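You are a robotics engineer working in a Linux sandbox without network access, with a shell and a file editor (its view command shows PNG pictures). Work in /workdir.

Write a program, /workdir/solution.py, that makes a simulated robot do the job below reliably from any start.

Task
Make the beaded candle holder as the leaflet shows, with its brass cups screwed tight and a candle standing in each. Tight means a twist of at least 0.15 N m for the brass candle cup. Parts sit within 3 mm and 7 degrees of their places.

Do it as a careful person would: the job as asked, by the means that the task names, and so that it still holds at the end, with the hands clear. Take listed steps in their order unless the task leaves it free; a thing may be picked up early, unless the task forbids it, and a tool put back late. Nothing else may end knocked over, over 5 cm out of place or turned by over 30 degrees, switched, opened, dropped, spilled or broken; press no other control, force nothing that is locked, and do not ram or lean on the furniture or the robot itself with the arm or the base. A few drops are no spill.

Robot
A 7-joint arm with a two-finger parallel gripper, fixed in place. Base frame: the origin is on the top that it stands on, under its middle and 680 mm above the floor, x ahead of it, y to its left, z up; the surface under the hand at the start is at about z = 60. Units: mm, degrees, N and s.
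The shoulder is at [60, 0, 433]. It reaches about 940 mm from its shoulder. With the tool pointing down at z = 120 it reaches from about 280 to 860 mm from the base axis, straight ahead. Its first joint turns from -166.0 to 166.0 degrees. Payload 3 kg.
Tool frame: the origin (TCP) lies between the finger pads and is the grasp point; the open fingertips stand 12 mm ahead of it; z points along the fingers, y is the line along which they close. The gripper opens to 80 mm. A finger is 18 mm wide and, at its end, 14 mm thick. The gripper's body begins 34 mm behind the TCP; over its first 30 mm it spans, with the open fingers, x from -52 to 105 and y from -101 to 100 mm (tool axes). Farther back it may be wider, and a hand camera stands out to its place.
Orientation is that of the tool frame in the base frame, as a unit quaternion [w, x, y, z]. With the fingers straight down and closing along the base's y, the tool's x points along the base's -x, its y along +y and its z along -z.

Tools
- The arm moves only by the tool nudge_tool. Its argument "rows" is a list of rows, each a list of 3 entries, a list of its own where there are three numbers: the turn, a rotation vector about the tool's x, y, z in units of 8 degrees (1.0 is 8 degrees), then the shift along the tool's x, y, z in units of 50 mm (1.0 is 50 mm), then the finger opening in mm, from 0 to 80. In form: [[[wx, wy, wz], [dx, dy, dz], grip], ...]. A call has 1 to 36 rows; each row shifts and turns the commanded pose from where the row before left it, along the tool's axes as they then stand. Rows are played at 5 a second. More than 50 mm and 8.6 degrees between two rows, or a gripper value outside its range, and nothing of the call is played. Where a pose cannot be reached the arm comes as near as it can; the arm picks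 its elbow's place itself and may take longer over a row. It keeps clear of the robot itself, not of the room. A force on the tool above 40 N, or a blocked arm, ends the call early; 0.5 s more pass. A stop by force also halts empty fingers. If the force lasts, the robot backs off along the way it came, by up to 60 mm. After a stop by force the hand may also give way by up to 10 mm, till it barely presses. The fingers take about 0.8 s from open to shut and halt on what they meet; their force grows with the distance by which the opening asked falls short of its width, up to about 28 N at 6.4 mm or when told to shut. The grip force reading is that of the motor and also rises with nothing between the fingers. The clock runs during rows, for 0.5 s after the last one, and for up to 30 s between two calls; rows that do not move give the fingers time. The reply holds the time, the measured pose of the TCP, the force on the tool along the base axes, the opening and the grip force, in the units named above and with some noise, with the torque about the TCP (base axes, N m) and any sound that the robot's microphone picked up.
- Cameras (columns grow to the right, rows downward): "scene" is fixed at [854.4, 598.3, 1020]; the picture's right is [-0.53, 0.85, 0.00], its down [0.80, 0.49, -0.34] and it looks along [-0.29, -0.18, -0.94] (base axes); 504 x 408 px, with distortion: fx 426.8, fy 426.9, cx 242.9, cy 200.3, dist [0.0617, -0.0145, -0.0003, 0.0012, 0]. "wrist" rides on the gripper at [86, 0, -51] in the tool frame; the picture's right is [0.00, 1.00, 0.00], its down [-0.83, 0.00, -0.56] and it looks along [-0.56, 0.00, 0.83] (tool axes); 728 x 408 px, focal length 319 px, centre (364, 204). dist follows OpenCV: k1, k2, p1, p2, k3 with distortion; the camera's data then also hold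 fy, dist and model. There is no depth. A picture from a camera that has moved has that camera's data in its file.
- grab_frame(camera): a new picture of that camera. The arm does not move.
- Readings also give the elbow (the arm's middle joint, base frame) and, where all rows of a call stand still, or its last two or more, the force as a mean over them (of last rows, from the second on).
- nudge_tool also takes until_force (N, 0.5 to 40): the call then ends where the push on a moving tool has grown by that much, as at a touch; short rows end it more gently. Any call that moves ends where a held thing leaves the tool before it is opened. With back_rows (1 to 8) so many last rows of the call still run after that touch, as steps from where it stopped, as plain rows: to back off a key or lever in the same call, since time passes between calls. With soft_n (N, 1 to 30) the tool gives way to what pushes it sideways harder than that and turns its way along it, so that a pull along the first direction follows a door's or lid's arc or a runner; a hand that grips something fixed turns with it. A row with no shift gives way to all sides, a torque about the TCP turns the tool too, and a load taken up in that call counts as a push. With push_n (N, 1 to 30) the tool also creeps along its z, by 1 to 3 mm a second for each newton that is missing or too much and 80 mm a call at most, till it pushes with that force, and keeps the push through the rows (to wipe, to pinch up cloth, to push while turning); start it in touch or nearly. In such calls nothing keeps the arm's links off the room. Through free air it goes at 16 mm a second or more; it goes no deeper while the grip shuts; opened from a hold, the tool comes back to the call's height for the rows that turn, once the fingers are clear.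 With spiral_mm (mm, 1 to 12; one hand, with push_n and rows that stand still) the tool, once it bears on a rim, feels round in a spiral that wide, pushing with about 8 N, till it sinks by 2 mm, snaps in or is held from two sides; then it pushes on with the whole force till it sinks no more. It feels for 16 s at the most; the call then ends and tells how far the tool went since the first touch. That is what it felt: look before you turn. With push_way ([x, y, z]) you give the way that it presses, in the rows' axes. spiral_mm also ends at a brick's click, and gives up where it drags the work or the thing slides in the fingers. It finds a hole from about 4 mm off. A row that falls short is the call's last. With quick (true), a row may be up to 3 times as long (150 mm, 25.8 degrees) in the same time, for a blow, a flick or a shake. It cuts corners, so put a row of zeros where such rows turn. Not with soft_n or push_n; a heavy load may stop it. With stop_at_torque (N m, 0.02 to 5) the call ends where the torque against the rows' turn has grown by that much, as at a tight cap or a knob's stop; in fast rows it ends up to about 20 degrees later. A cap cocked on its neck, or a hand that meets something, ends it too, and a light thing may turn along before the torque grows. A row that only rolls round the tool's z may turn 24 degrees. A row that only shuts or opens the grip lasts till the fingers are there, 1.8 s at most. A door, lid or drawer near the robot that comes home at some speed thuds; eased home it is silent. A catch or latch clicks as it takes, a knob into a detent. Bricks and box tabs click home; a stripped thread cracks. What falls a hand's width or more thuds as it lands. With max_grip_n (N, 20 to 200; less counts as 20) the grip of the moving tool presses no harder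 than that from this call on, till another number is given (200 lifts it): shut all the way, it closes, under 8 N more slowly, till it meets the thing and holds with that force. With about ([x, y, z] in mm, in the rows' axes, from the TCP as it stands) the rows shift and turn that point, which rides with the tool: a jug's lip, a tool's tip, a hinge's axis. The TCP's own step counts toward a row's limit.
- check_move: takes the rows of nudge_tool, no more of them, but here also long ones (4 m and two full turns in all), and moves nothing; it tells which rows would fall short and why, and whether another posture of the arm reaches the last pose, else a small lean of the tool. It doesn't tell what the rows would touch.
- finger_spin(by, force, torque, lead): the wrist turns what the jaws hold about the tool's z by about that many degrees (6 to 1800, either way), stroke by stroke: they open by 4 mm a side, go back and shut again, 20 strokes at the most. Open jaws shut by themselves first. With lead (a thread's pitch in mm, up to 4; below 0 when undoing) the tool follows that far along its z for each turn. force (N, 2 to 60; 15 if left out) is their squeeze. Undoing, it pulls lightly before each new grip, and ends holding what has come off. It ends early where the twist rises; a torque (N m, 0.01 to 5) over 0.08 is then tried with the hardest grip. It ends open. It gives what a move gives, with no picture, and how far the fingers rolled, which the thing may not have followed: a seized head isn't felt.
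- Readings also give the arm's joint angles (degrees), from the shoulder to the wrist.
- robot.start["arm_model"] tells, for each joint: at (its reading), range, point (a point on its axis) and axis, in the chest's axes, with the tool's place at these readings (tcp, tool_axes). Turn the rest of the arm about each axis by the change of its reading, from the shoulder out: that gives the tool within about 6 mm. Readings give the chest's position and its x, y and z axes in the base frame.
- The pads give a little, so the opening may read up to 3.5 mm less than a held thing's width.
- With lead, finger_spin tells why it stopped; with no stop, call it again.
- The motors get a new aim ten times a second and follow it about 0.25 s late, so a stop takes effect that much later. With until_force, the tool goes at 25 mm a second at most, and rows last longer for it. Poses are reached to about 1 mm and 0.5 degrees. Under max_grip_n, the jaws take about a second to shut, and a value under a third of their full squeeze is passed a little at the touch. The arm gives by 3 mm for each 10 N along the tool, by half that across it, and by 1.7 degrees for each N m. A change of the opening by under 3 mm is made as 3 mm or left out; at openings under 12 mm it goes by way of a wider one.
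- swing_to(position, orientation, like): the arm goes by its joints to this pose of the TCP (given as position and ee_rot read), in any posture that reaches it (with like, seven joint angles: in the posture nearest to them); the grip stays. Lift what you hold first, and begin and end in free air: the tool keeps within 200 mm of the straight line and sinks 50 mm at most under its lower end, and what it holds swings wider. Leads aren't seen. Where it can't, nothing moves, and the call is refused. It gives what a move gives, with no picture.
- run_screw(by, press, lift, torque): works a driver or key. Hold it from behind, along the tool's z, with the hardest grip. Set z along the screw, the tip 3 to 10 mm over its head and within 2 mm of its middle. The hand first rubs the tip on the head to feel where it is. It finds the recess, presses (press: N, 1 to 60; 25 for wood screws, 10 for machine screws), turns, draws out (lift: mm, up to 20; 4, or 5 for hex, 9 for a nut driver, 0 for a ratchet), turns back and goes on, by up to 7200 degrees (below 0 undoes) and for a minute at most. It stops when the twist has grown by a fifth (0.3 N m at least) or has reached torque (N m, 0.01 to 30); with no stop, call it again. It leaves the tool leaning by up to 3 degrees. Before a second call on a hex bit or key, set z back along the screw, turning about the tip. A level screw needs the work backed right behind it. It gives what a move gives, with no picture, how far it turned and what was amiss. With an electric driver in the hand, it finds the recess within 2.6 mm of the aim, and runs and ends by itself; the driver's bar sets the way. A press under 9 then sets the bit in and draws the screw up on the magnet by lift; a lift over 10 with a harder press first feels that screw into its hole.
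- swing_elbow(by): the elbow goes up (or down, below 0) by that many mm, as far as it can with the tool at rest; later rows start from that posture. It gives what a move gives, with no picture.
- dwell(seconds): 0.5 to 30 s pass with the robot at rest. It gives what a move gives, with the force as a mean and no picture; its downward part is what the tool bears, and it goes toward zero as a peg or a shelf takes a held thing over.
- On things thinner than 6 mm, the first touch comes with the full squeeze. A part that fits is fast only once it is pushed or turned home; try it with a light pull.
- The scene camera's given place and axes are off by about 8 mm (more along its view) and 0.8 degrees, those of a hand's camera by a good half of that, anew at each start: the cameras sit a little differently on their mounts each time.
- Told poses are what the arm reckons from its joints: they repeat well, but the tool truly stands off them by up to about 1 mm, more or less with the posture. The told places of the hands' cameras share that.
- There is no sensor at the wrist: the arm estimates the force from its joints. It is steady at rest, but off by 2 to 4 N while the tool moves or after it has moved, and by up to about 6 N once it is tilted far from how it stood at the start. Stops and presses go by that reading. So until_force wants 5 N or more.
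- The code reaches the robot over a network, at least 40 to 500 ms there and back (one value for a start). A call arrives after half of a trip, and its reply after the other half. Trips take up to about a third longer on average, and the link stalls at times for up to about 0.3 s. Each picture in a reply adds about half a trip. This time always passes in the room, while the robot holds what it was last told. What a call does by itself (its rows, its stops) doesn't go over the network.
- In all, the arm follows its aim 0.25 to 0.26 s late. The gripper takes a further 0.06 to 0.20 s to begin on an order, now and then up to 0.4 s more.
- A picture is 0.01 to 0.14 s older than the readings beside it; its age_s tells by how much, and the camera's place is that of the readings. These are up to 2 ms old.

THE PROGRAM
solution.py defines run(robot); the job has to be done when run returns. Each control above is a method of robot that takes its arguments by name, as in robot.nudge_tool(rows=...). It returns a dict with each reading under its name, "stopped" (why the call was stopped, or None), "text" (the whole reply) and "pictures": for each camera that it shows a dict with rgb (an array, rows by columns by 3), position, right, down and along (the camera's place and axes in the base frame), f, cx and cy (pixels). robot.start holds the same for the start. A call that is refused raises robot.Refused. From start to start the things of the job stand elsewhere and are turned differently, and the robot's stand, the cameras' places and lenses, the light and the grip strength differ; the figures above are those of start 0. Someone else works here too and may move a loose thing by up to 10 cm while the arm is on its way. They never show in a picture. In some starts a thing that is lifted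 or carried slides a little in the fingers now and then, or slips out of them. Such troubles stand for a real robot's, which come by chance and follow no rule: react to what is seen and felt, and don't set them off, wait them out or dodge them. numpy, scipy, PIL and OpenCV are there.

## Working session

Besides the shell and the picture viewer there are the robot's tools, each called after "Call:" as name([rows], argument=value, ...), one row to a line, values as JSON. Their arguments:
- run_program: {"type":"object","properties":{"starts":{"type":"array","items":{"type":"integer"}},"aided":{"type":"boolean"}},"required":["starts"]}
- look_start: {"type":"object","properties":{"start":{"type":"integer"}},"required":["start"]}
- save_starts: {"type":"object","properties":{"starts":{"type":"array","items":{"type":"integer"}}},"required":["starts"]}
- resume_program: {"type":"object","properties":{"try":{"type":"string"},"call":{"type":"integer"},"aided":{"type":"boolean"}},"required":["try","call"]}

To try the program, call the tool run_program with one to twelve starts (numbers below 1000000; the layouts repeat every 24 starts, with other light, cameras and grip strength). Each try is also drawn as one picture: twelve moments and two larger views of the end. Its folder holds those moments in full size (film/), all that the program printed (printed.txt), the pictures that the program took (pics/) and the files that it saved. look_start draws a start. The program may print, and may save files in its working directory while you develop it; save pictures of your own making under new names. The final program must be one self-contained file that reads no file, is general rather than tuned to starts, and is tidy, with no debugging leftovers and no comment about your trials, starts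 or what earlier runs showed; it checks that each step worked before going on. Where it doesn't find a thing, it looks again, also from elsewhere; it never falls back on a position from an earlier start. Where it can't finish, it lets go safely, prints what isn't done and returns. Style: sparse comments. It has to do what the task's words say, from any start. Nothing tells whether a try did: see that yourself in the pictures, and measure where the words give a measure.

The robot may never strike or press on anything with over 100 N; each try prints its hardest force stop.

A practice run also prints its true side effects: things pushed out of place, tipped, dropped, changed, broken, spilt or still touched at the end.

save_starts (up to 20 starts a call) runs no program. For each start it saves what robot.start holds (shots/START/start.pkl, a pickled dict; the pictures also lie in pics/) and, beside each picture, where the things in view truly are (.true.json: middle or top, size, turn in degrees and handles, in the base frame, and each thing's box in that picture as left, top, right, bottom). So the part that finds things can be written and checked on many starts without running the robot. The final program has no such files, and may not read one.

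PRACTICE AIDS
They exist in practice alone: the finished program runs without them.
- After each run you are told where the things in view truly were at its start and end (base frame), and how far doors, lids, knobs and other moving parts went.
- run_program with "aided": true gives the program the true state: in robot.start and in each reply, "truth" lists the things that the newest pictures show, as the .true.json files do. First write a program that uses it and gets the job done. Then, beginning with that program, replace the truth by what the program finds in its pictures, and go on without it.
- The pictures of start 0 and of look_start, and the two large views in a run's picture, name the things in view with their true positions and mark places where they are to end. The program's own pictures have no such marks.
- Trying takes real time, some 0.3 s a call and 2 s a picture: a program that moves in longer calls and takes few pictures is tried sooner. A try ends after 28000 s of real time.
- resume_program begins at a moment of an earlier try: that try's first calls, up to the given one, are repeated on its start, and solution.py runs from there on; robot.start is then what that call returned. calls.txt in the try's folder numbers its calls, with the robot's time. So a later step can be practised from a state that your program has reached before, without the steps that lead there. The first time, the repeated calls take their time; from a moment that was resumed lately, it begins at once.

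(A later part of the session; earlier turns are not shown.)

```bash
cd /workdir; cat dev/a_kin.py dev/b_things.py dev/c_view.py
```

```text
from collections import namedtuple
from contextlib import suppress
from itertools import product
from operator import itemgetter

import cv2
import numpy as np
from scipy.spatial.transform import Rotation

UP = np.array([0.0, 0.0, 1.0])


def unit(v):
    return v / np.linalg.norm(v, axis=-1, keepdims=True)


def wrap(angle, period=360.0):
    return (angle + period / 2) % period - period / 2


def heading(v):
    return float(np.degrees(np.arctan2(v[1], v[0])))


def turn(axis, angle):
    c, s = np.cos(np.radians(angle)), np.sin(np.radians(angle))
    i, j = (axis + 1) % 3, (axis + 2) % 3
    m = np.eye(3)
    m[i, i], m[i, j], m[j, i], m[j, j] = c, -s, s, c
    return m


def from_rotvec(v):
    return Rotation.from_rotvec(v, degrees=True).as_matrix()


def to_rotvec(m):
    return Rotation.from_matrix(m).as_rotvec(degrees=True)


def facing(yaw, tilt=0.0):
    """Tool axes with the camera looking towards yaw and the fingers leaning that way by tilt."""
    return turn(2, yaw) @ turn(1, -tilt) @ np.diag([-1.0, 1.0, -1.0])


def yaw_tilt(rot):
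    yaw = heading(rot[:, 1]) - 90
    ahead = turn(2, yaw)[:, 0]
    return yaw, float(np.degrees(np.arctan2(rot[:, 2] @ ahead, -rot[2, 2])))


def upending(axis):
    """The least turn that brings an axis upright."""
    pivot = np.cross(axis, UP) + (1e-9, 0, 0)
    return from_rotvec(unit(pivot) * np.degrees(np.arccos(np.clip(axis[2], -1, 1))))


def level_distance(a, b):
    return np.linalg.norm(np.subtract(a, b)[..., :2], axis=-1)


# ---------------------------------------------------------------- the arm and its room

SHOULDER = np.array([60.0, 0.0, 433.0])
LINKS = [(0, 0, 0), (0, 0, -90), (0, 316, 90), (82.5, 0, 90), (-82.5, 384, -90), (0, 0, 90), (88, 0, 90)]
LIMITS = np.array([[-164, 164], [-99, 99], [-164, 164], [6, 174], [-164, 164], [-33, 179], [-209, 119]])
UPPER, FORE = np.hypot(316, 82.5), np.hypot(384, 82.5)
UPPER_BEND, FORE_BEND = np.arctan2(82.5, 316), np.arctan2(82.5, 384)
# link, two ends in its frame, radius
CAPSULES = [(2, (0, 0, -316), (0, 0, -70), 57), (2, (0, 0, -70), (82, 50, 0), 56),
            (3, (0, 0, -57), (0, 0, 57), 56), (3, (0, 0, 50), (-82, 100, 0), 56),
            (4, (0, 0, -260), (0, 0, -200), 56), (4, (0, 0, -200), (0, 80, -60), 42),
            (4, (0, 80, -60), (0, 80, 0), 50), (5, (0, 0, 0), (88, 10, 0), 52),
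            (6, (0, 0, -30), (0, 0, 62), 46)]
# low and high corners in the tool frame
HAND = np.array([[(-21, -101, -60), (21, 101, -34)], [(-30, -103, -145), (30, 103, -60)],
                 [(-52, -18, -77), (-21, 18, -36)], [(78, -14, -80), (114, 14, -43)],
                 [(21, -6, -98), (86, 6, -62)]], float)


def link_frames(joints):
    q = joints
    place, rot, frames = SHOULDER, np.eye(3), []
    for (a, d, twist), angle in zip(LINKS, (q[0], q[1], q[2], -q[3], q[4], 180 - q[5], q[6] + 45)):
        place = place + rot[:, 0] * a
        rot = rot @ turn(0, twist)
        place = place + rot[:, 2] * d
        rot = rot @ turn(2, angle)
        frames.append((place, rot))
    return frames


def solve_joints(place, rot):
    """The posture for a tool pose with the elbow upright and the joints well inside their ranges, or None."""
    def dot(a, b):
        return (a * b).sum(-1, keepdims=True)

    def angle_about(axis, a, b):
        return np.degrees(np.arctan2(dot(np.cross(a, b), axis), dot(a, b)))

    q7 = np.tile(np.arange(LIMITS[6, 0] + 4, LIMITS[6, 1] - 3, 1.0), 2)[:, None]
    side = np.repeat([1.0, -1.0], len(q7) // 2)[:, None]
    z7 = rot[:, 2]
    x6 = -np.cos(np.radians(q7)) * rot[:, 0] + np.sin(np.radians(q7)) * rot[:, 1]
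    z6 = np.cross(z7, x6)
    line = place - 207 * z7 - 88 * x6 - SHOULDER
    span = np.linalg.norm(line, axis=1, keepdims=True)
    line = line / span
    with np.errstate(invalid="ignore", divide="ignore"):
        at_shoulder = np.arccos((UPPER ** 2 + span ** 2 - FORE ** 2) / (2 * UPPER * span)) + UPPER_BEND
        at_wrist = np.arccos((FORE ** 2 + span ** 2 - UPPER ** 2) / (2 * FORE * span)) + FORE_BEND
        along = dot(line, z6)
        across = unit(z6 - along * line)
        share = along / np.tan(at_wrist) / np.sqrt(1 - along ** 2)
        out = share * across + side * np.sqrt(1 - share ** 2) * np.cross(line, across)
        z3 = np.cos(at_shoulder) * line + np.sin(at_shoulder) * out
        z5 = np.cos(at_wrist) * line - np.sin(at_wrist) * out
        z4 = np.cross(line, out)
        flip = np.sign(dot(z3[:, :2], line[:, :2]))
        q1 = np.arctan2(flip * z3[:, 1:2], flip * z3[:, :1])
        z2 = np.hstack([-np.sin(q1), np.cos(q1), 0 * q1])
        q = np.hstack([np.degrees(q1), flip * np.degrees(np.arccos(z3[:, 2:])), angle_about(z3, -z2, z4),
                       np.degrees(at_shoulder + at_wrist), angle_about(z5, z4, z6),
                       wrap(angle_about(z6, z7, z5) - 70) + 70, q7])
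        swivel = np.degrees(np.arccos(np.clip(dot(out, unit(UP - line[:, 2:] * line)), -1, 1)))[:, 0]
        ok = (leeway(q) > 4) & (swivel < 50)
    if not ok.any():
        return None
    return q[ok][np.argmin(swivel[ok] + 0.1 * abs(q[ok, 4]) + 2 * np.maximum(0, 12 - leeway(q[ok])))]


def leeway(joints):
    return np.minimum(joints - LIMITS[:, 0], LIMITS[:, 1] - joints).min(-1)


def trace(joints, shift):
    """The postures on a straight move, made with the least motion of the joints; None if it can't be made."""
    (start, rot), way = tool_pose(joints), [joints]
    for share in np.r_[np.linspace(0, 1, int(np.linalg.norm(shift) / 15) + 2)[1:], 1]:
        place, axes = tool_pose(way[-1])
        origins, pivots = zip(*((origin, frame[:, 2]) for origin, frame in link_frames(way[-1])))
        pivots = np.array(pivots) * np.c_[[1, 1, 1, -1, 1, -1, 1]]
        rates = np.hstack([np.cross(pivots, place - origins) / 1000, pivots]).T
        miss = np.r_[np.degrees(start + share * shift - place) / 1000, to_rotvec(rot @ axes.T)]
        way.append(way[-1] + rates.T @ np.linalg.solve(rates @ rates.T, miss))
    return np.array(way) if leeway(np.array(way[2:])).min() > 3 and abs(np.diff(way, axis=0)).max() < 15 else None


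def swept(start, end):
    """The postures on a move by the joints; None if the tool would sag or stray too far."""
    way = np.linspace(start, end, int((abs(end - start) / (1, 1, 1, 1, 3, 3, 5)).max()) + 2)
    places = np.array([tool_pose(joints)[0] for joints in np.linspace(start, end, 13)])
    line = unit(places[-1] - places[0] + 1e-6)
    stray = np.linalg.norm(np.cross(places - places[0], line), axis=1).max()
    return way if stray < 170 and places[:, 2].min() > places[[0, -1], 2].min() - 40 else None


def finger_boxes(opening):
    half = opening / 2
    boxes = np.array([[(-9, half, -6), (9, half + 14.5, 12)], [(-10, half + 6, -14), (10, half + 20, -6)],
                      [(-11, half + 9, -34), (11, half + 27, -14)]], float)
    return np.concatenate([boxes, np.sort(boxes * [1, -1, 1], axis=1)])


def tool_pose(joints):
    place, rot = link_frames(joints)[6]
    return place + 207 * rot[:, 2], rot @ turn(2, 135)


def hand_boxes(opening, load=None):
    boxes = [HAND + [[-3], [3]], finger_boxes(opening)]
    return np.concatenate(boxes if load is None else boxes + [[(load.min(0), load.max(0))]])


def hand_gap(place, rot, boxes, points, floor=-np.inf):
    middle, half = boxes.mean(1), (boxes[:, 1] - boxes[:, 0]) / 2
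    gap = min(25, (place[2] + middle @ rot[2] - half @ abs(rot[2])).min() - floor)
    local = (points - place) @ rot
    local = local[((local > boxes[:, 0].min(0) - gap) & (local < boxes[:, 1].max(0) + gap)).all(1)]
    if len(local):
        d = abs(local[:, None] - middle) - half
        gap = min(gap, (np.linalg.norm(np.maximum(d, 0), axis=2) + np.minimum(d.max(2), 0)).min())
    return gap


def arm_gap(joints, points, floor=-np.inf):
    frames, gap = link_frames(joints), np.inf
    for link, a, b, radius in CAPSULES:
        origin, rot = frames[link]
        a, ab = origin + rot @ a, rot @ np.subtract(b, a)
        d = points - a
        d -= np.clip(d @ ab / (ab @ ab), 0, 1)[:, None] * ab
        gap = min(gap, np.sqrt((d * d).sum(1).min()) - radius, min(a[2], a[2] + ab[2]) - radius - floor)
    return gap


# ---------------------------------------------------------------- the things

def tint(a, b, along, across, dark=-2.4, bright=0.1):
    """Likeness to a range of colours, given by log(R/G) and log(G/B), their spread and the log brightness."""
    axes = turn(2, heading((a, b)))[:2, :2] / (along, across)

    def likeness(rgb):
        level = np.log(rgb)
        mean = level.mean(-1)
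        off = (((level[..., :2] - level[..., 1:] - (a, b)) @ axes) ** 2).sum(-1)
        return 1 / (1 + (off + ((mean - np.clip(mean, dark, bright)) / 0.15) ** 2) ** 2)
    return likeness


def lathe(profile, sides, step=None):
    radii, levels = np.array(profile, float).T
    if step:
        fine = np.linspace(levels[0], levels[-1], int(np.ptp(levels) / step) + 2)
        radii, levels = np.interp(fine, levels, radii), fine
    angles = np.linspace(0, 2 * np.pi, sides, endpoint=False)
    return np.array([(r * np.cos(a), r * np.sin(a), z) for r, z in zip(radii, levels) for a in angles])


def plate(length, width, levels, radii=(2, 2)):
    points = []
    for k, (sx, sy) in enumerate([(1, 1), (-1, 1), (-1, -1), (1, -1)]):
        r = radii[sx > 0]
        for a in np.radians(np.linspace(0, 90, 12) + 90 * k):
            x, y = sx * (length / 2 - r) + r * np.cos(a), sy * (width / 2 - r) + r * np.sin(a)
            points += [(x, y, z) for z in levels]
    return np.array(points)


def lattice(xs, ys, z, step):
    return np.array(list(product(*(np.linspace(a, b, int((b - a) / step) + 2) for a, b in (xs, ys)), [z])), float)


class Kind:
    """Convex pieces for seeing, and a skin of points for keeping clear."""

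    def __init__(self, name, likeness, pieces, skin, height, flat=False):
        self.name, self.likeness, self.pieces, self.skin = name, likeness, pieces, skin
        self.height, self.flat, self.round = height, flat, False


class Turned(Kind):
    """A thing with an axis, made of (radius, height) profiles. It is gripped `grip` mm above its foot."""

    def __init__(self, name, likeness, profiles, height, grip=0, width=0, sides=40):
        super().__init__(name, likeness, [lathe(p, sides) for p in profiles],
                         np.concatenate([lathe(p, 16, 6) for p in profiles]), height)
        self.round, self.grip, self.width = sides > 8, grip, width
        self.radius = max(r for p in profiles for r, _ in p)


def bead(name, likeness, half, height, sides=40):
    profile = half + [(r, height - z) for r, z in reversed(half)]
    return Turned(name, likeness, [profile], height, max(14, height / 2 + 3), 2 * half[-1][0], sides)


PEGS = [(x, y) for y in (108, 36, -36, -108) for x in (-36, 36)]
DRUM = [(12.95, 0.38), (14.19, 1.2), (14.72, 3.1)]
SAUCER = [(12, 0.1), (16.46, 1.2), (18.57, 2.6), (19.88, 4.2), (20.16, 6), (20.36, 8)]
FACETED = [(9.49, 0.27), (15.97, 6.44)]
TEAL = bead("teal bead", tint(-0.56, 0.01, 0.35, 0.14), DRUM, 24)
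PURPLE = bead("purple bead", tint(0.28, -0.5, 0.25, 0.14), DRUM, 24)
PINK = bead("pink bead", tint(0.39, -0.12, 0.2, 0.11), SAUCER, 16)
GREEN = bead("green bead", tint(-0.35, 0.43, 0.22, 0.13), SAUCER, 16)
YELLOW = bead("yellow bead", tint(0.18, 0.87, 0.35, 0.09, -1.9), FACETED, 22, 8)
ORANGE = bead("orange bead", tint(0.51, 0.67, 0.28, 0.1, -1.9), FACETED, 22, 8)
BALL = bead("wooden bead", tint(0.19, 0.28, 0.16, 0.06, -1.7),
            [(7.63, 0), (11.28, 2.5), (13.64, 5), (15.43, 8), (16.55, 11.5), (16.87, 15)], 30)
CUP = Turned("brass cup", tint(0.36, 1.05, 0.7, 0.17, -2.8),
             [[(8.86, 0), (8.86, 11.5)], [(17.5, 11.2), (18.93, 13.05)], [(13.25, 12), (13.25, 33)]], 33, 35, 26)
CANDLE = Turned("candle", tint(0.16, 0.39, 0.16, 0.05, -1.7),
                [[(9.5, 0), (11.02, 3), (11.02, 74.2), (8.77, 80), (3.2, 85.7)]], 86, 68, 22)
CANDLE.skin = np.vstack([CANDLE.skin, (0, 0, 95)])
ROD = Turned("rod", lambda rgb: np.zeros(rgb.shape[:-1]), [[(2.74, -104), (2.74, -1.8), (1.7, 0)]], -10, sides=16)
BASE = Kind("base", tint(0, 0, 0.06, 0.06, -0.45, 0.25), [plate(229.46, 65.59, [22.3], (16.35, 28.42))],
            lattice((-115, 115), (-33, 33), 24, 9), 24, True)
BOARD = Kind("board", tint(0.23, 0.19, 0.16, 0.05, -1.5, -0.6), [plate(131.9, 271.9, [0, 7.75])],
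             np.vstack([lattice((-66, 66), (-136, 136), 7, 14), np.c_[PEGS, np.full(8, 15)]]), 8, True)
SHEET = lattice((-211, 211), (0, 263), 0, 17) @ [[1, 0, 0], [0, 0.534, 1], [0, 0, 0]]
LEAFLET = Kind("leaflet", tint(0.02, 0.02, 0.09, 0.07, -0.55, 0.25), [SHEET],
               np.vstack([SHEET, lattice((-211, 211), (0, 263), 0, 25) @ [[1, 0, 0], [0, -0.2, 1], [0, 0, 0]] + (0, 193, 0)]), 265)
TABLE = tint(0.16, 0.24, 0.16, 0.05, -0.8)

KITS = [[YELLOW, PURPLE, BALL, TEAL, TEAL, BALL, PINK, PINK], [GREEN, ORANGE, CUP, CANDLE, CUP, CANDLE, CUP, CANDLE]]
RACK = lattice((14, 58), (-134, 62), 24, 9)
ROD_TOPS = [(-78, 0, 70), (0, 0, 128), (78, 0, 70)]
STEPS = [(TEAL, 0), (TEAL, 2), (BALL, 1), (PINK, 0), (PINK, 2), (YELLOW, 1), (GREEN, 1), (BALL, 1),
         (CUP, 0), (CUP, 2), (CUP, 1), (CANDLE, 0), (CANDLE, 2), (CANDLE, 1)]
THREAD, TWIST = 4.5, 0.22
STAND = lattice((-150, 168), (-140, 225), 105, 20)


# ---------------------------------------------------------------- seeing

class Body:
    """A thing of a known kind; place is the middle of its foot, and its lowest `sunk` mm are out of sight."""

    def __init__(self, kind, place, rot=np.eye(3), sunk=0):
        self.kind, self.place, self.rot, self.sunk = kind, np.array(place, float), rot, sunk
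        self.strayed = False

    def at(self, local):
        return self.place + np.asarray(local, float) @ self.rot.T

    def pieces(self):
        return [self.at(piece) for piece in self.kind.pieces]

    def skin(self):
        return self.at(self.kind.skin)

    def flipped(self):
        return Body(self.kind, self.at((0, 0, self.kind.height)), self.rot @ turn(0, 180))

    def copy(self):
        return Body(self.kind, self.place, self.rot, self.sunk)

    @property
    def middle(self):
        return self.at((0, 0, self.kind.height / 2))

    @property
    def upright(self):
        return self.rot[2, 2] > 0.99


class Lens:
    """The hand's camera: its told place in the tool's frame, the error of that, and the colour of white."""

    def __init__(self, picture, place, rot):
        self.eye = (picture["position"] - place) @ rot
        self.axes = rot.T @ np.column_stack([picture["right"], picture["down"], picture["along"]])
        self.mount, self.white = np.zeros(6), None


class View:
    def __init__(self, picture, lens, place, rot, opening, load=None):
        self.rgb = cv2.GaussianBlur(np.asarray(picture["rgb"], np.float32), (0, 0), 0.6) + 6
        self.told_eye, self.told_axes = place + rot @ lens.eye, rot @ lens.axes
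        self.focal, self.centre = picture["f"], np.array([picture["cx"], picture["cy"]])
        self.lens, self.slack = lens, np.zeros(3)
        carried = [np.array(list(product(*box.T))) for box in finger_boxes(opening)] + (load.pieces() if load else [])
        self.carried = [place + points @ rot.T for points in carried]
        self.refresh()

    def refresh(self):
        self.eye = self.told_eye + self.told_axes @ self.lens.mount[:3] + self.slack
        self.axes = self.told_axes @ from_rotvec(self.lens.mount[3:])
        self.blind = np.ones(self.rgb.shape[:2], np.uint8)
        self.blind[3:-3, 3:-3] = 0
        for points in self.carried:
            self.paint(self.blind, points, 5)

    def project(self, points):
        local = (points - self.eye) @ self.axes
        return local[..., :2] / np.maximum(local[..., 2:], 1) * self.focal + self.centre

    def hull(self, points):
        points = points[(points - self.eye) @ self.axes[:, 2] > 15]
        if len(points) < 3:
            return points[:0]
        return points[cv2.convexHull(self.project(points).astype(np.float32), returnPoints=False)[:, 0]]

    def paint(self, mask, points, rim=0):
        corners = np.round(self.project(self.hull(points))).astype(np.int32)
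        if len(corners):
            cv2.fillConvexPoly(mask, corners, 1)
            if rim:
                cv2.polylines(mask, [corners], True, 1, rim)

    def colours(self, pixels):
        return sample(self.rgb, pixels)

    def mask_of(self, bodies, rim):
        mask = np.zeros_like(self.blind)
        for body in bodies:
            for piece in body.pieces():
                self.paint(mask, piece, rim)
        return mask

    def cover(self, body, others):
        """Mask of what the fingers and nearer things hide of the body."""
        mask = self.blind.copy()
        distance = np.linalg.norm(body.middle - self.eye)
        for other in others:
            nearer = other.middle[2] > body.middle[2] if body.kind.flat else (
                not other.kind.flat and np.linalg.norm(other.middle - self.eye) < distance)
            if other is not body and nearer:
                for piece in other.pieces():
                    self.paint(mask, piece, 5)
        return mask

    def outline(self, body, mask=None, spacing=3.0):
        """Points of the body's contour and its outward normals in the picture."""
        pieces, points, normals = body.pieces(), [np.zeros((0, 3))], [np.zeros((0, 2))]
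        for piece in pieces:
            ends = self.hull(piece)
            if len(ends) < 3:
                continue
            ends = np.vstack([ends, ends[:1]])
            sides = np.diff(self.project(ends), axis=0)
            lengths = np.linalg.norm(sides, axis=1)
            marks = np.r_[0, np.cumsum(lengths)]
            way = np.arange(0, marks[-1] - 0.01, max(spacing, marks[-1] / 3000))
            k = np.searchsorted(marks, way, "right") - 1
            found = ends[k] + ((way - marks[k]) / lengths[k])[:, None] * (ends[k + 1] - ends[k])
            keep = (found - body.place) @ body.rot[:, 2] > (body.sunk or -np.inf)
            if mask is not None:
                hidden = mask.copy()
                for other in pieces:
                    if other is not piece:
                        self.paint(hidden, other)
                keep &= ~masked(hidden, self.project(found))
            points.append(found[keep])
            normals.append((sides[k] / lengths[k, None] @ [[0, -1], [1, 0]])[keep])
        return np.concatenate(points), np.concatenate(normals)

    def edges(self, kind, pixels, normals, reach):
        """How far along each normal the picture's edge lies; nan where there is none."""
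        steps = np.arange(-reach - 3, reach + 3.01, 0.5)
        line = pixels[:, None] + steps[:, None] * normals[:, None]
        side = normals[:, None, ::-1] * (1, -1)
        strip = (self.colours(line - side) + self.colours(line) + self.colours(line + side)) / 3
        strength = contrast((strip[:, 2:] - strip[:, :-2]) / strip.mean(1, keepdims=True))[:, 3:-3]
        like = kind.likeness(strip / self.lens.white)
        steps = steps[4:-4]
        weight = (0.25 + like[:, :-8] * (1 - 0.6 * like[:, 8:])) * np.exp(-0.5 * (steps / reach) ** 2)
        peak = (strength[:, 1:-1] >= strength[:, :-2]) & (strength[:, 1:-1] >= strength[:, 2:])
        k = np.argmax(peak * (np.minimum(strength, 0.25 + 0.2 * strength) * weight)[:, 1:-1], axis=1) + 1
        a, b, c = (strength[np.arange(len(k)), k + j] for j in (-1, 0, 1))
        offsets = steps[k] + 0.25 * (a - c) / np.minimum(a - 2 * b + c, -1e-9)
        return np.where((b >= np.maximum(a, c)) & (b > 0.03), offsets, np.nan)

    def measure(self, body, others, reach):
        """Contour points, their misses in pixels and the pixels gained per mm of shift."""
        points, normals = self.outline(body, self.cover(body, others))
        if len(points) < 8:
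            return np.zeros((0, 3)), np.zeros(0), np.zeros((0, 3))
        pixels = self.project(points)
        depth = (points - self.eye) @ self.axes[:, 2]
        gain = np.column_stack([normals * self.focal, -((pixels - self.centre) * normals).sum(1)]) / depth[:, None]
        return points, self.edges(body.kind, pixels, normals, reach), gain @ self.axes.T


def sample(image, pixels):
    return cv2.remap(image, pixels.astype(np.float32), None, cv2.INTER_LINEAR, borderMode=cv2.BORDER_REPLICATE)


def masked(mask, pixels):
    column = np.clip(np.round(pixels[..., 0]), 0, mask.shape[1] - 1).astype(int)
    row = np.clip(np.round(pixels[..., 1]), 0, mask.shape[0] - 1).astype(int)
    return mask[row, column] > 0


def contrast(change):
    """Size of a relative change of colour, with shading counting less than hue."""
    shade = change.mean(-1)
    return np.sqrt(5 * ((change - shade[..., None]) ** 2).sum(-1) + 0.3 * shade ** 2)


class Loose:
    """Bodies that move as one, with the shifts and turns (one sigma each) that they are free to make."""

    def __init__(self, bodies, shifts, turns=(), pivot=None):
        self.bodies, self.pivot = bodies, bodies[0].middle if pivot is None else np.array(pivot)
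        self.ways = np.array([np.r_[s, 0, 0, 0] for s in shifts] + [np.r_[0, 0, 0, t] for t in turns])

    def columns(self, points, gain):
        return np.hstack([gain, np.radians(np.cross(points - self.pivot, gain))]) @ self.ways.T

    def move(self, amounts, lift):
        step = amounts @ self.ways
        shift, rot = step[:3] + lift * UP, from_rotvec(step[3:])
        for body in self.bodies:
            body.place, body.rot = self.pivot + shift + rot @ (body.place - self.pivot), rot @ body.rot
        self.pivot = self.pivot + shift


def resting(bodies, give=20.0):
    turns = [] if bodies[0].kind.round and bodies[0].upright else [give * UP]
    return Loose(bodies, [(give, 0, 0), (0, give, 0)], turns)


def fit(views, groups, others, reaches=(8, 4, 2, 2), calibrate=False):
    """Moves the groups till their contours lie on the edges. When calibrating, the camera's mount
    and the height of everything are free too; the change of height is returned."""
    starts = np.cumsum([0] + [len(group.ways) for group in groups])
    extra = np.r_[30, 5, 5, 5, 1, 1, 1, np.full(3 * len(views), 0.3)] if calibrate else np.zeros(0)
    n = starts[-1]
    total, raised = np.zeros(n + len(extra)), 0.0
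    for reach in reaches:
        rows, misses = [], []
        for (v, view), (g, group) in product(enumerate(views), enumerate(groups)):
            for body in group.bodies:
                points, miss, gain = view.measure(body, others, reach)
                seen = ~np.isnan(miss)
                points, gain = points[seen], gain[seen]
                block = np.zeros((len(points), len(total)))
                block[:, starts[g]:starts[g + 1]] = group.columns(points, gain)
                if calibrate:
                    spin = np.radians(np.cross(points - view.eye, gain))
                    block[:, n:n + 7] = np.hstack([gain[:, 2:], -gain @ view.axes, -spin @ view.axes])
                    block[:, n + 7 + 3 * v:n + 10 + 3 * v] = -gain
                    block[:, n:] *= extra
                rows.append(block)
                misses.append(miss[seen])
        rows, misses, step = np.concatenate(rows), np.concatenate(misses), np.zeros(len(total))
        for scale in (reach, reach / 2, reach / 3, reach / 4):
            weight = 0.16 / (1 + ((misses - rows @ step) / scale) ** 2)
            step = np.linalg.solve(rows.T * weight @ rows + np.eye(len(total)), rows.T @ (weight * misses) - total)
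        total += step
        change = step[n:] * extra
        for g, group in enumerate(groups):
            group.move(step[starts[g]:starts[g + 1]], change[0] if calibrate else 0)
        if calibrate:
            raised += change[0]
            views[0].lens.mount += change[1:7]
            for view, slack in zip(views, change[7:].reshape(-1, 3)):
                view.slack += slack
                view.refresh()
    return raised


def agreement(views, body, others):
    """The share of the body's visible contour that lies on an edge, and the length of that contour."""
    misses = np.concatenate([view.measure(body, others, 3)[1] for view in views])
    return (float((abs(np.nan_to_num(misses, nan=9)) < 1.0).mean()) if len(misses) else 0.0), len(misses)


def fill(views, body, others):
    """How much of what should show of the body has its colour."""
    found = [np.zeros(0)]
    for view in views:
        mask = np.zeros_like(view.blind)
        for piece in body.kind.pieces:
            view.paint(mask, body.at(np.maximum(piece, (-np.inf, -np.inf, body.sunk))))
        found.append(body.kind.likeness(view.rgb[mask > view.cover(body, others)] / view.lens.white))
    found = np.concatenate(found)
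    return float(found.mean()) if len(found) else 0.0


def shows(views, body, others):
    """From 0 to 1, how surely the body is where it is thought to be."""
    return agreement(views, body, others)[0] * min(1.0, fill(views, body, others) / 0.6)


def all_show(views, bodies, others):
    """The same for a group; None if too little of it is in sight."""
    bodies = [body for body in bodies if body.kind is not ROD]
    lengths = np.array([agreement(views, body, others)[1] for body in bodies])
    if lengths.sum() < 30:
        return None
    return np.average([shows(views, body, others) for body in bodies], weights=lengths)
```

```bash
cd /workdir; cat dev/d_find.py dev/e_arm.py
```

```text
class Chart:
    """The pictures laid over one another on level planes round a spot."""
    STEP = 5

    def __init__(self, views, spot, span):
        self.views, self.images, self.layers = views, {}, {}
        way = np.arange(-span, span + 1, self.STEP)
        self.grid = np.stack(np.meshgrid(spot[0] + way, spot[1] + way, [0.0], indexing="ij"), -1)[:, :, 0]

    def blend(self, images, z):
        total, count = np.zeros((2, *self.grid.shape[:2]))
        for view, image in zip(self.views, images):
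            pixels = view.project(self.grid + z * UP)
            seen = ~masked(view.blind, pixels)
            total += seen * sample(image, pixels)
            count += seen
        return cv2.GaussianBlur(total / np.maximum(count, 1), (0, 0), 1)

    def layer(self, likeness, z):
        if likeness not in self.images:
            self.images[likeness] = [2 * likeness(view.rgb / view.lens.white) - 1 for view in self.views]
        if (likeness, z) not in self.layers:
            self.layers[likeness, z] = self.blend(self.images[likeness], z)
        return self.layers[likeness, z]

    def match(self, probes, table):
        """Score, place and axes of the best pose for a list of (likeness, point, weight)."""
        best = -np.inf, None, None
        for yaw in range(0, 360, 4):
            rot, score = turn(2, yaw), 0
            for likeness, point, weight in probes:
                shift = np.round(rot[:2] @ point / self.STEP).astype(int)
                score = score + weight * np.roll(self.layer(likeness, table + point[2]), -shift, (0, 1))
            k = np.unravel_index(np.argmax(score), score.shape)
            if score[k] > best[0]:
                best = score[k], self.grid[k] + table * UP, rot
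        return best[0] / sum(abs(weight) for _, _, weight in probes), best[1], best[2]


def board_probes(parts):
    """Probes for a board with parts on it, given as (kind, (x, y))."""
    return ([(kind.likeness, (x, y, 50 if kind is CANDLE else 22), 1) for kind, (x, y) in parts] +
            [(BOARD.likeness, (x, y, 8), 0.4) for x, y in product((-58, 0, 58), (-72, 0, 72))] +
            [(BOARD.likeness, (0, y, 8), 0.4) for y in (-126, 126)] +
            [(BOARD.likeness, (x, y, 8), -0.3) for x, y in [*product((-78, 78), (-72, 72)), (0, -148), (0, 148)]])


BASE_PROBES = ([(BASE.likeness, (x, y, 22), 1) for x, y in product((-95, -40, 40, 95), (-20, 20))] +
               [(BASE.likeness, (x, y, 22), -1) for x, y in product((-80, 0, 80), (-48, 48))] +
               [(BASE.likeness, (x, 0, 22), -2) for x in (-128, 128)])
LEAFLET_PROBES = ([(LEAFLET.likeness, (x, 0.534 * z, z), 1) for x, z in product((-200, -70, 70, 200), (12, 70))] +
                  [(TABLE, (x, -10, 0), 1) for x in (-200, -70, 70, 200)] + [(TABLE, (x, 5, 0), 2) for x in (-224, 224)])


def likely_spots(views, kind, known, spot, z):
    """Places where the pictures show something of the kind's colour that no known thing explains."""
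    images = []
    for view in views:
        edges = np.hypot(*(contrast(change) for change in np.gradient(np.log(view.rgb), axis=(0, 1))))
        unknown = view.mask_of([body for body in known if not body.kind.flat], 5) == 0
        rims = cv2.morphologyEx(view.mask_of([body for body in known if body.kind.flat], 0), cv2.MORPH_GRADIENT,
                                np.ones((5, 5)))
        busy = cv2.GaussianBlur(np.clip(edges / 0.04 - 0.5, 0, 1) * (unknown > (rims | view.blind)), (0, 0), 6)
        images.append(cv2.GaussianBlur(kind.likeness(view.rgb / view.lens.white) * unknown, (0, 0), 4) * busy)
    chart = Chart(views, spot, 450)
    score = cv2.GaussianBlur(chart.blend(images, z), (0, 0), 1.2)
    peaks = (score >= cv2.dilate(score, np.ones((5, 5)))) & (score > 0.15 * score.max())
    return chart.grid[peaks][np.argsort(-score[peaks])[:10]]


def guesses(kind):
    """The ways that a loose part may stand or lie, each with an offset from the spot where it seems to be."""
    if kind is BALL:
        return [(np.eye(3), offset) for offset in lattice((-14, 14), (-14, 14), 0, 8)]
    leans = {CUP: (50, 106), CANDLE: (90,)}.get(kind, (35, 90))
    lying = [turn(2, yaw) @ turn(1, lean) for lean in leans for yaw in range(0, 360, 30)]
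    return [(rot, 0) for rot in [np.eye(3)] + [turn(0, 180)] * (kind is CUP) + lying]


def find_hole(views, ball):
    """Turns a ball so that its hole lies on the darkest spot; tells how dark that is."""
    lean, yaw = np.arccos(np.linspace(1, 0, 4000)), 2.39996 * np.arange(4000)
    axes = np.column_stack([np.sin(lean) * np.cos(yaw), np.sin(lean) * np.sin(yaw), np.cos(lean)])
    across = unit(np.cross(axes, (1, 0.01, 0)))
    angles = np.linspace(0, 2 * np.pi, 10, endpoint=False)[:, None]
    ring = np.cos(angles) * across[:, None] + np.sin(angles) * np.cross(axes, across)[:, None]
    total, weight = 0, 0.3
    for view, end in product(views, (axes, -axes)):
        spots = [view.project(ball.middle + out * end[:, None] + r * ring) for out, r in ((13.5, 2.4), (14.3, 8.5))]
        bore, rim = (np.log(view.colours(pixels).mean(-1)) for pixels in spots)
        clear = np.clip(2 * end @ unit(view.eye - ball.middle) - 0.8, 0, 1) * ~masked(view.blind, spots[0]).any(1)
        total, weight = total + clear * (np.percentile(rim, 25, axis=1) - bore.mean(1)), weight + clear
    k, middle = np.argmax(total / weight), ball.middle
    ball.rot = upending(axes[k]).T
    ball.place = middle - axes[k] * BALL.height / 2
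    return (total / weight)[k]


# ---------------------------------------------------------------- moving

class Trouble(Exception):
    pass


class Arm:
    def __init__(self, robot):
        self.robot, self.opening = robot, 80.0
        self.read(robot.start)
        self.aim = self.place, self.rot
        self.lens = Lens(robot.start["pictures"]["wrist"], self.place, self.rot)

    def read(self, reply):
        self.place = np.array(reply["position"], float)
        self.rot = Rotation.from_quat(np.roll(reply["ee_rot"], -1)).as_matrix()
        self.joints, self.width, self.stopped = np.array(reply["joint angles"]), reply["width"], reply["stopped"]
        note_reply(self, reply)  #D
        return reply

    def moved(self, reply, place, rot):
        self.read(reply)
        arrived = not self.stopped and np.linalg.norm(self.place - place) < 5
        self.aim = (place, rot) if arrived else (self.place, self.rot)
        return arrived

    def slide(self, place, rot=None, step=40, **guard):
        """A straight move; tells whether it got there."""
        start, before = self.aim
        spin = np.zeros(3) if rot is None else to_rotvec(before.T @ rot)
        n = int(np.ceil(max(np.linalg.norm(place - start) / step, np.linalg.norm(spin) / 7.5, 1)))
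        shift, rots = (place - start) / n, [before @ from_rotvec(spin * k / n) for k in range(n + 1)]
        rows = [[(spin / n / 8).tolist(), (shift @ rots[k] / 50).tolist(), self.opening] for k in range(n)]
        for k in range(0, n, 36):
            end = min(k + 36, n)
            if not self.moved(self.robot.nudge_tool(rows=rows[k:end], **guard), start + end * shift, rots[end]):
                return False
        return True

    def rise(self, by, step=40):
        return self.slide(self.aim[0] + by * UP, step=step)

    def settle(self, place, rot=None):
        for _ in range(3):
            if not self.slide(self.aim[0] + place - self.place, rot) or level_distance(place, self.place) < 0.35:
                break

    def swing(self, goal):
        """A move by the joints, in short legs so that it keeps to the way planned; None if it is refused."""
        legs = int((abs(goal - self.joints) / (30, 30, 60, 30, 40, 40, 55)).max()) + 1
        for joints in np.linspace(self.joints, goal, legs + 1)[1:]:
            place, rot = tool_pose(joints)
            quaternion = np.roll(Rotation.from_matrix(rot).as_quat(), 1)
            try:
                reply = self.robot.swing_to(position=place.tolist(), orientation=quaternion.tolist(), like=joints.tolist())
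            except self.robot.Refused as e:  #D
                log("   REFUSED", self.joints, joints, str(e)[:150])  #D
                return None  #D
            except self.robot.Refused:
                return None
            log("   POSTURE", reply["joint angles"], joints) if abs(reply["joint angles"] - joints)[1:].max() > 15 and abs(joints[1]) > 8 else 0  #D
            if not self.moved(reply, place, rot):
                return False
        return True

    def grip(self, opening):
        self.opening = float(min(opening, 80))
        self.moved(self.robot.nudge_tool(rows=[[[0, 0, 0], [0, 0, 0], self.opening]]), *self.aim)

    def screw(self, by, torque):
        """Rolls what is between the fingers; gives the angle rolled and whether the twist was reached."""
        reply = self.read(self.robot.finger_spin(by=by, lead=1, torque=torque))
        self.aim, self.opening = (self.place, self.rot), self.width
        log("spin", by, reply.get("fingers rolled"), self.stopped, self.place, self.width)  #D
        return abs(reply["fingers rolled"]), "twist" in (self.stopped or "")

    def look(self, load=None):
        was = self.place  #D
        self.read(self.robot.dwell(seconds=0.5))
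        LAST["drift"] = self.place - was  #D
        reply = self.robot.grab_frame(camera="wrist")
        note_picture(self, reply)  #D
        picture = reply["pictures"]["wrist"]
        return View(picture, self.lens, self.place, self.rot, self.width, load)
```

```bash
cd /workdir; cat dev/f_scene.py
```

```text
# ---------------------------------------------------------------- what is on the table

class Scene:
    def __init__(self, views, spot):
        """Finds the table's height, the boards with their parts, the base and the leaflet."""
        chart = Chart(views, spot, 700)
        levels = {z: [chart.match(board_probes(zip(kit, PEGS)), z) for kit in KITS] for z in range(-60, 141, 20)}
        self.table = max(levels, key=lambda z: sum(score for score, _, _ in levels[z]))
        found = levels[self.table] + [chart.match(probes, self.table) for probes in (BASE_PROBES, LEAFLET_PROBES)]
        log("coarse", self.table, [round(f[0], 2) for f in found])  #D
        if min(score for score, _, _ in found) < 0.45:
            raise Trouble("the kit is not all in sight")
        *self.boards, self.base, self.leaflet = (Body(kind, place, rot) for kind, (_, place, rot) in
                                                 zip((BOARD, BOARD, BASE, LEAFLET), found))
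        loads = [[Body(kind, board.at((x, y, 8)), board.rot, 16 * (kind is CANDLE)) for kind, (x, y) in zip(kit, PEGS)]
                 for kit, board in zip(KITS, self.boards)]
        self.parts, self.missing, self.stacks, self.rods = loads[0] + loads[1], [], [[], [], []], []
        self.clutter, self.shunned = np.zeros((0, 3)), []
        groups = [resting([board] + load) for board, load in zip(self.boards, loads)] + [resting([self.base])]
        self.calibrate(views, groups, (14, 10, 6, 4, 3))
        twins = [Body(BASE, self.base.place, self.base.rot @ turn(2, angle)) for angle in (0, 180)]
        for twin in twins:
            fit(views, [resting([twin])], self.parts, (6, 3, 2))
        self.base = max(twins, key=lambda twin: agreement(views, twin, self.parts)[0])
        self.rods = [Body(ROD, self.base.at(top), sunk=24 - top[2]) for top in ROD_TOPS]

    def holder(self):
        return [self.base] + self.rods + [part for stack in self.stacks for part in stack]

    def bodies(self):
        return self.holder() + self.boards + self.parts

    def calibrate(self, views, groups, reaches):
        self.table += fit(views, groups, self.bodies(), reaches, calibrate=True)
        self.leaflet.place[2] = self.table

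    def refine(self, views):
        self.calibrate(views, [resting(self.holder())] + [resting([b]) for b in self.boards + self.parts], (6, 4, 2, 2))
        fit(views, [resting([self.leaflet])], [], (14, 10, 6, 3))

    def map_clutter(self, views):
        """Whatever is neither bare table nor a known thing is taken to be 40 mm high."""
        chart = Chart(views, self.base.place, 520)
        points, bare = chart.grid + self.table * UP, np.zeros(chart.grid.shape[:2], np.uint8)
        for view in views:
            known, pixels = view.mask_of(self.bodies() + [self.leaflet], 15), view.project(points)
            plain = TABLE(view.colours(pixels) / view.lens.white) > 0.3
            bare |= ~masked(view.blind, pixels) & (plain | masked(known, pixels))
        bare = cv2.morphologyEx(bare, cv2.MORPH_CLOSE, np.ones((5, 5)))
        self.clutter = points[::3, ::3][bare[::3, ::3] == 0] + 40 * UP

    def load_of(self, board):
        return [part for part in self.parts if (abs(in_frame(part, board.place, board.rot).middle[:2]) < (66, 136)).all()]

    def ground(self, point):
        """The height of what a loose part would rest on."""
        return max([self.table] + [self.table + flat.kind.height for flat in self.boards + [self.base]
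                                   if level_distance(flat.skin(), point).min() < 10])

    def follow(self, views, group):
        """Fits things that move as one, if they still show close to where they were; tells whether they do."""
        rest, best, found = [body for body in self.bodies() if body not in group], 0.35, None
        for give, reaches in ((2, (4, 2, 2)), (20, (12, 7, 4, 2)), (20, (28, 18, 10, 5, 2))):
            trial = [body.copy() for body in group]
            fit(views, [resting(trial, give)], rest + trial, reaches)
            sure = all_show(views, trial, rest + trial)
            if sure is None and give == 2:
                return None
            if (sure or 0) > best:
                best, found = sure + 0.1, trial
            if best > 0.8:
                break
        log("    follow", group[0].kind.name, "%.2f" % (best - 0.1), found and found[0].place - group[0].place) if best < 0.65 or level_distance(found[0].place, group[0].place) > 4 else 0  #D
        for body, fitted in zip(group, found or []):
            body.place, body.rot = fitted.place, fitted.rot
        return found is not None

    def update(self, views, kind, rod):
        """Checks all that the pictures show, and looks for what has moved, first on the rod that is in work."""
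        for group in [self.holder()] + [[board] + self.load_of(board) for board in self.boards]:
            flat = group[0]
            if self.follow(views, group) is False:
                parts = [in_frame(part, flat.place, flat.rot) for part in group[1:]]
                probes = BASE_PROBES if flat is self.base else board_probes((p.kind, p.place[:2]) for p in parts)
                score, place, rot = Chart(views, flat.place, 300).match(probes, self.table)
                log("   rematch", flat.kind.name, "%.2f" % score, place - flat.place, wrap(heading(rot[:, 0]) - heading(flat.rot[:, 0])))  #D
                if score > 0.4:
                    flat.place, flat.rot = place, rot if rot[:, 0] @ flat.rot[:, 0] > 0 else rot @ turn(2, 180)
                    for body, local in zip(group[1:], parts):
                        body.place, body.rot = flat.at(local.place), flat.rot @ local.rot
                    self.follow(views, group)
        for part in list(self.parts):
            if self.follow(views, [part]) is False:
                self.parts.remove(part)
                self.missing.append(part)
        for part in list(self.missing):
            if part.kind is kind is self.wanted(rod) and level_distance(part.place, self.rods[rod].place) < 20:
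                self.stack(part.copy(), rod)
                if self.top(views, rod)[0] > 0.6:
                    log("   landed on its rod")  #D
                    self.missing.remove(part)
                    continue
                self.unstack(rod)
            found = self.search(views, part.kind, likely_spots(views, part.kind, self.bodies() + [self.leaflet],
                                                               part.place, self.table + 20))
            if found:
                self.missing.remove(part)
                self.parts.append(found)

    def search(self, views, kind, spots):
        """The part that best explains the pictures at one of the spots, if any does."""
        best, found = 0.45, None
        for spot in spots:
            others = [body for body in self.bodies() if level_distance(body.place, spot) < 250]
            for rot, offset in guesses(kind):
                part = Body(kind, (0, 0, 0), rot)
                part.place = np.r_[(spot + offset - part.middle)[:2], self.ground(spot) - part.skin()[:, 2].min()]
                if kind is BALL:
                    fit(views, [Loose([part], np.diag([6, 6, 1.5]))], others, (5, 3, 2, 2))
                else:
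                    turns = [*(8 * rot.T[:2])] + [20 * rot[:, 2]] * (not kind.round)
                    fit(views, [Loose([part], np.diag([15, 15, 4]), turns)], others, (14, 10, 6, 4, 2))
                sure = shows(views, part, others) * min(1, agreement(views, part, others)[1] / 50) + 0.03 * part.upright
                if sure > best and abs(part.skin()[:, 2].min() - self.table - 15) < 19:
                    best, found = sure, part
            if best > 0.75:
                break
        self.best = best  #D
        log("   search", kind.name, len(spots), "best %.2f" % best, found and found.middle, found and found.rot[:, 2] * 10, found and true_offset(found))  #D
        if found and kind is BALL:
            dark = find_hole(views, found)
            log("   hole %.2f" % dark, found.rot[:, 2] * 10)  #D
        if found and kind not in (CUP, CANDLE) and found.rot[2, 2] < 0:
            found = found.flipped()
        if found:
            found.strayed = True
        return found

    def seat(self, kind, rod):
        """Where the foot of the next part on a rod belongs."""
        stack, top = self.stacks[rod], self.rods[rod].place
        if kind is CANDLE:
            return stack[-1].at((0, 0, 13))
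        return np.r_[top[:2], self.table + 24 + sum(part.kind.height for part in stack) - (kind is CUP)]

    def wanted(self, rod):
        """The kind of part that a rod takes next."""
        return ([kind for kind, where in STEPS if where == rod] + [None])[len(self.stacks[rod])]

    def top(self, views, rod):
        """How surely the top part of a rod shows, and its pose, which may be higher than its seat."""
        part, best = self.stacks[rod][-1], (0, None)
        others = [body for body in self.bodies() if body is not part]
        for lift in (0, 4, 10, 20):
            trial = Body(part.kind, part.place + lift * UP, part.rot, part.sunk)
            fit(views, [Loose([trial], np.diag([0.5, 0.5, 3]), [20 * UP] * (not part.kind.round))], others, (8, 4, 2, 2))
            best = max(best, (shows(views, trial, others), trial), key=first)
            if best[0] > 0.8:
                break
        return best

    def stack(self, part, rod):
        part.place, part.rot = self.seat(part.kind, rod), upending(part.rot[:, 2]) @ part.rot
        part.sunk = 20 * (part.kind is CANDLE)
        self.stacks[rod].append(part)
        self.rods[rod].sunk += part.kind.height

    def unstack(self, rod):
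        self.rods[rod].sunk -= self.stacks[rod][-1].kind.height
        return self.stacks[rod].pop()

    def mouth(self, kind, rod):
        """Where that foot first meets the holder."""
        return self.stacks[rod][-1].at((0, 0, CUP.height)) if kind is CANDLE else self.rods[rod].place


class Room:
    """The obstacles as points: flat things that the fingers may come close to, and all the others."""

    def __init__(self, scene, *without):
        self.floor = scene.table
        skins = [(body.kind.flat, body.skin()) for body in scene.bodies() + [scene.leaflet] if body not in without]
        self.flat = np.vstack([skin for flat, skin in skins if flat] + [scene.boards[1].at(RACK), scene.clutter])
        self.tall = np.vstack([skin for flat, skin in skins if not flat] + [STAND])
        self.high, self.shunned = self.tall[self.tall[:, 2] > self.floor + 30], scene.shunned

    def gap(self, joints, boxes):
        """The least gap on a way through the air."""
        place, rot = tool_pose(joints)
        return min(hand_gap(place, rot, boxes, self.flat, self.floor), hand_gap(place, rot, boxes, self.tall),
                   arm_gap(joints, self.high, self.floor + 10) / 2)

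    def cost(self, place, rot, opening):
        """How tight it is for the arm to work at a pose; infinite if it can't."""
        boxes = hand_boxes(opening)
        hand = hand_gap(place, rot, boxes, self.tall)
        if hand < 1.5 or hand_gap(place, rot, boxes, self.flat, self.floor) < 1:
            return np.inf
        above = solve_joints(place + HOVER * UP, rot)
        way = None if above is None else trace(above, -HOVER * UP)
        if way is None:
            return np.inf
        arm = min(arm_gap(joints, self.high, self.floor + 25) for joints in way[[0, -1]])
        if arm < -12:
            return np.inf
        strain = max(0, 19 - (way[:, 3] - LIMITS[3, 0]).min(), 14 - leeway(way).min())
        failures = sum(np.linalg.norm(place - p) < 90 and np.linalg.norm(to_rotvec(rot.T @ r)) < 28
                       for p, r in self.shunned)
        return (max(0, 12 - hand) ** 2 / 10 + max(0, 35 - arm) ** 2 / 60 + strain ** 2 / 20 +
                (abs(way[:, 4]).max() / 35) ** 2 + 15 * failures)

    def climb(self, joints, height, boxes):
        """The posture after a straight rise to a height, upright or else leaning from or to the robot."""
        place = tool_pose(joints)[0]
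        if height < place[2] + 2:
            return joints
        out = unit((place - SHOULDER) * (1, 1, 0))
        for lean in (0, 0.5, -0.5, 1, -1, 1.5):
            way = trace(joints, (height - place[2]) * (UP + lean * out))
            if way is not None and leeway(way[-1]) > 5:
                gaps = [self.gap(posture, boxes) for posture in way[:None if lean else 1]]
                if min(gaps) > min(15, gaps[0] - 1):
                    return way[-1]
        return None

    def route(self, start, end, boxes):
        """The lowest pair of postures, above those given, between which the arm can swing."""
        for height in np.arange(min(tool_pose(joints)[0][2] for joints in (start, end)), self.floor + 480, 15):
            tops = [self.climb(joints, height, boxes) for joints in (start, end)]
            way = None if tops[0] is None or tops[1] is None else swept(*tops)
            if way is not None and all(self.gap(joints, boxes) >= 15 for part in (way[::8], way) for joints in part):
                return tops
        return None


HOVER = 55
ASIDE = 50
first = itemgetter(0)
Grasp = namedtuple("Grasp", "cost place rot opening part rough", defaults=[None] * 5)


def holding_upright(yaw, axis):
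    """Tool axes that look towards yaw and stand a thing upright whose axis is given in the tool's frame."""
    rot = facing(yaw, np.degrees(np.arctan2(-axis[0], -axis[2])))
    return upending(rot @ axis) @ rot


def in_frame(body, place, rot):
    return Body(body.kind, (body.place - place) @ rot, rot.T @ body.rot)


def from_frame(body, place, rot):
    return Body(body.kind, place + rot @ body.place, rot @ body.rot)


def entry(kind):
    """How far a part has to go on or in before it can be let go."""
    return {CUP: 2, CANDLE: 20}.get(kind, 12)


def plan_setting(scene, room, held, rod):
    """Cost and tool axes of the best way to put on a part that is held as given in the tool's frame."""
    foot, options = scene.mouth(held.kind, rod) - entry(held.kind) * UP, []
    for yaw in range(0, 360, 15):
        rot = holding_upright(yaw, held.rot[:, 2])
        if (-36 if held.kind is CUP else -100) < yaw_tilt(rot)[1] < 35:
            options.append((room.cost(foot - rot @ held.place, rot, held.kind.width + 10), rot))
    return min(options, key=first, default=(np.inf, None))


def tip_depth(tilt):
    return 12 * np.cos(np.radians(tilt)) + 9 * np.sin(np.radians(abs(tilt)))


def grasps(scene, part, tilt):
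    """Places and axes of the tool for taking a part across its axis, with the fingers leaning by tilt."""
    kind, axis = part.kind, part.rot[:, 2]
    level = kind.grip if part.upright else {CUP: 30, CANDLE: 58}.get(kind, kind.height / 2)
    place = part.at((0, 0, level))
    place[2] = max(place[2], scene.ground(place) + tip_depth(tilt) + 2)
    rots = (facing(side + heading(axis) * (not part.upright), tilt) for side in range(0, 360, 10))
    return [(place, rot) for rot in rots if abs(rot[:, 1] @ axis) < 0.15]


def plan_grasp(scene, room, part, rod):
    """The best grasp. One from which the part can't be put on costs at least ASIDE."""
    kind, best = part.kind, Grasp(np.inf)
    liked, opening = -20 if kind is BALL else 0, kind.width + 14
    ends = [part] if part.upright or kind in (CUP, CANDLE) else [part, part.flipped()]
    for tilt in sorted(range(-45, 26, 5), key=lambda t: abs(t - liked)):
        lean = (abs(tilt - liked) + 2 * max(0, tilt - 10)) / 10 * (1 + (kind is CUP)) * part.upright
        options = [(lean + room.cost(*pose, opening), *pose) for pose in grasps(scene, part, tilt) if lean < best.cost]
        for (cost, place, rot), end in product(sorted(options, key=first)[:2 - part.upright], ends):
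            if cost < best.cost:
                held = in_frame(end, place, rot)
                slant = abs(yaw_tilt(holding_upright(0, held.rot[:, 2]))[1])
                cost += min(plan_setting(scene, room, held, rod)[0], ASIDE) + slant / 10 * (not part.upright)
                best = min(best, Grasp(cost, place, rot, opening, end, False), key=first)
    return best if best.cost < np.inf else plan_rough_grasp(scene, room, part)


def plan_rough_grasp(scene, room, part):
    """Any grasp that gets a part out of a tight spot."""
    kind, best, skin = part.kind, Grasp(np.inf), part.skin()
    for level, side in product((18, 43, 68) if kind is CANDLE else [kind.height / 2], range(0, 360, 15)):
        yaw, middle = heading(part.rot[:, 2]) + side, part.at((0, 0, level))
        along, across, _ = ((skin - middle) @ turn(2, yaw)).T
        across = across[abs(along) < 16]
        middle += turn(2, yaw)[:, 1] * (across.max() + across.min()) / 2
        skew = 12 * abs(np.sin(np.radians(2 * side))) * (kind is not BALL and not part.upright)
        for tilt, bite in product((0, -20, -40, 20), (3, 6, 10)):
            place, rot = middle + (tip_depth(tilt) - bite) * UP, facing(yaw, tilt)
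            cost, opening = 2 * ASIDE + skew + 40 / bite + abs(tilt) / 10, np.ptp(across) + 9
            if cost < best.cost and opening < 60:
                best = min(best, Grasp(cost + room.cost(place, rot, opening), place, rot, opening, part, True), key=first)
    return best


def plan_push(scene, room, part):
    """Start, shift and axes of the shut fingers for pushing a part to where it can be gripped."""
    kind, skin, best = part.kind, part.skin(), (np.inf, None, None, None)
    low, top = skin[:, 2].min(), skin[:, 2].max()
    things = np.vstack([room.flat, room.tall])
    things = things[(things[:, 2] > low + 4) & (level_distance(things, part.middle) < 240)][:, None]
    core = part.at(np.outer(np.linspace(8, kind.height - 8, 5), UP))
    for length, bearing in product((20, 40, 70, 110, 160), heading(part.rot[:, 2]) + np.arange(0, 360, 30)):
        way = turn(2, bearing)[:, 0]
        clear = [level_distance(things, core + gone * way).min(initial=99) + 0.2 * min(gone, 40)
                 for gone in range(0, length + 1, 10)]
        if length / 5 > best[0] or min(clear) < min(clear[0], kind.radius) - 2:
            continue
        moved = Body(kind, part.place + length * way, part.rot)
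        moved.place[2] += min(0, scene.ground(moved.middle) - low)
        if all(room.cost(*pose, kind.width + 10) == np.inf for tilt in (0, -30, 20) for pose in grasps(scene, moved, tilt)):
            continue
        for side, tilt, bite in product(range(0, 360, 45), (0, 25, -25, -45), (16, 10, 5)):
            start, rot = np.r_[part.middle[:2], top - bite + tip_depth(tilt)], facing(bearing + side, tilt)
            while hand_gap(start, rot, hand_boxes(0), skin) < 3:
                start -= 2 * way
            cost = length / 5 + 60 / bite + abs(tilt) / 10
            for gone in np.linspace(0, length + 4, 8):
                cost += room.cost(start + gone * way, rot, 0) / 8 if cost < best[0] else 0
            best = min(best, (cost, start, (length + 4) * way, rot), key=first)
    return best[1:]


def plan_aside(scene, room, held, hand, tilts):
    """A tool pose that sets a held part down on free table, as upright as the tilts allow."""
    spots = scene.base.place + lattice((-300, 300), (-300, 300), 0, 25)
    things = np.vstack([room.flat, room.tall])
    spots = [spot for spot in spots if level_distance(things, spot).min() > 70 and
             level_distance(scene.leaflet.skin(), spot).min() > 130]
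    best = np.inf, None, None
    for spot in sorted(spots, key=lambda s: level_distance(s, hand) + 2 * abs(level_distance(s, SHOULDER) - 550))[:8]:
        for tilt, yaw in product(tilts, range(0, 360, 45)):
            rot = facing(yaw, tilt)
            lean = np.degrees(np.arccos(np.clip(rot[2] @ held.rot[:, 2], -1, 1)))
            place = spot + max(1 - (held.skin() @ rot[2]).min(), tip_depth(tilt) + 2) * UP
            if lean < best[0]:
                best = min(best, (lean + room.cost(place, rot, held.kind.width + 14), place, rot), key=first)
    return best[1:]


def stranded(scene, part):
    """Whether the arm can reach a standing part only barely, or not without brushing the leaflet."""
    place, back, leaflet = part.place + 17 * UP, heading(SHOULDER - part.place), scene.leaflet.skin()
    postures = (solve_joints(place, facing(back + side, tilt)) for side, tilt in product((0, -15, 15), (0, -25, -35)))
    return level_distance(place, SHOULDER) > 600 and not any(
        joints is not None and arm_gap(joints, leaflet) > 15 for joints in postures)
```

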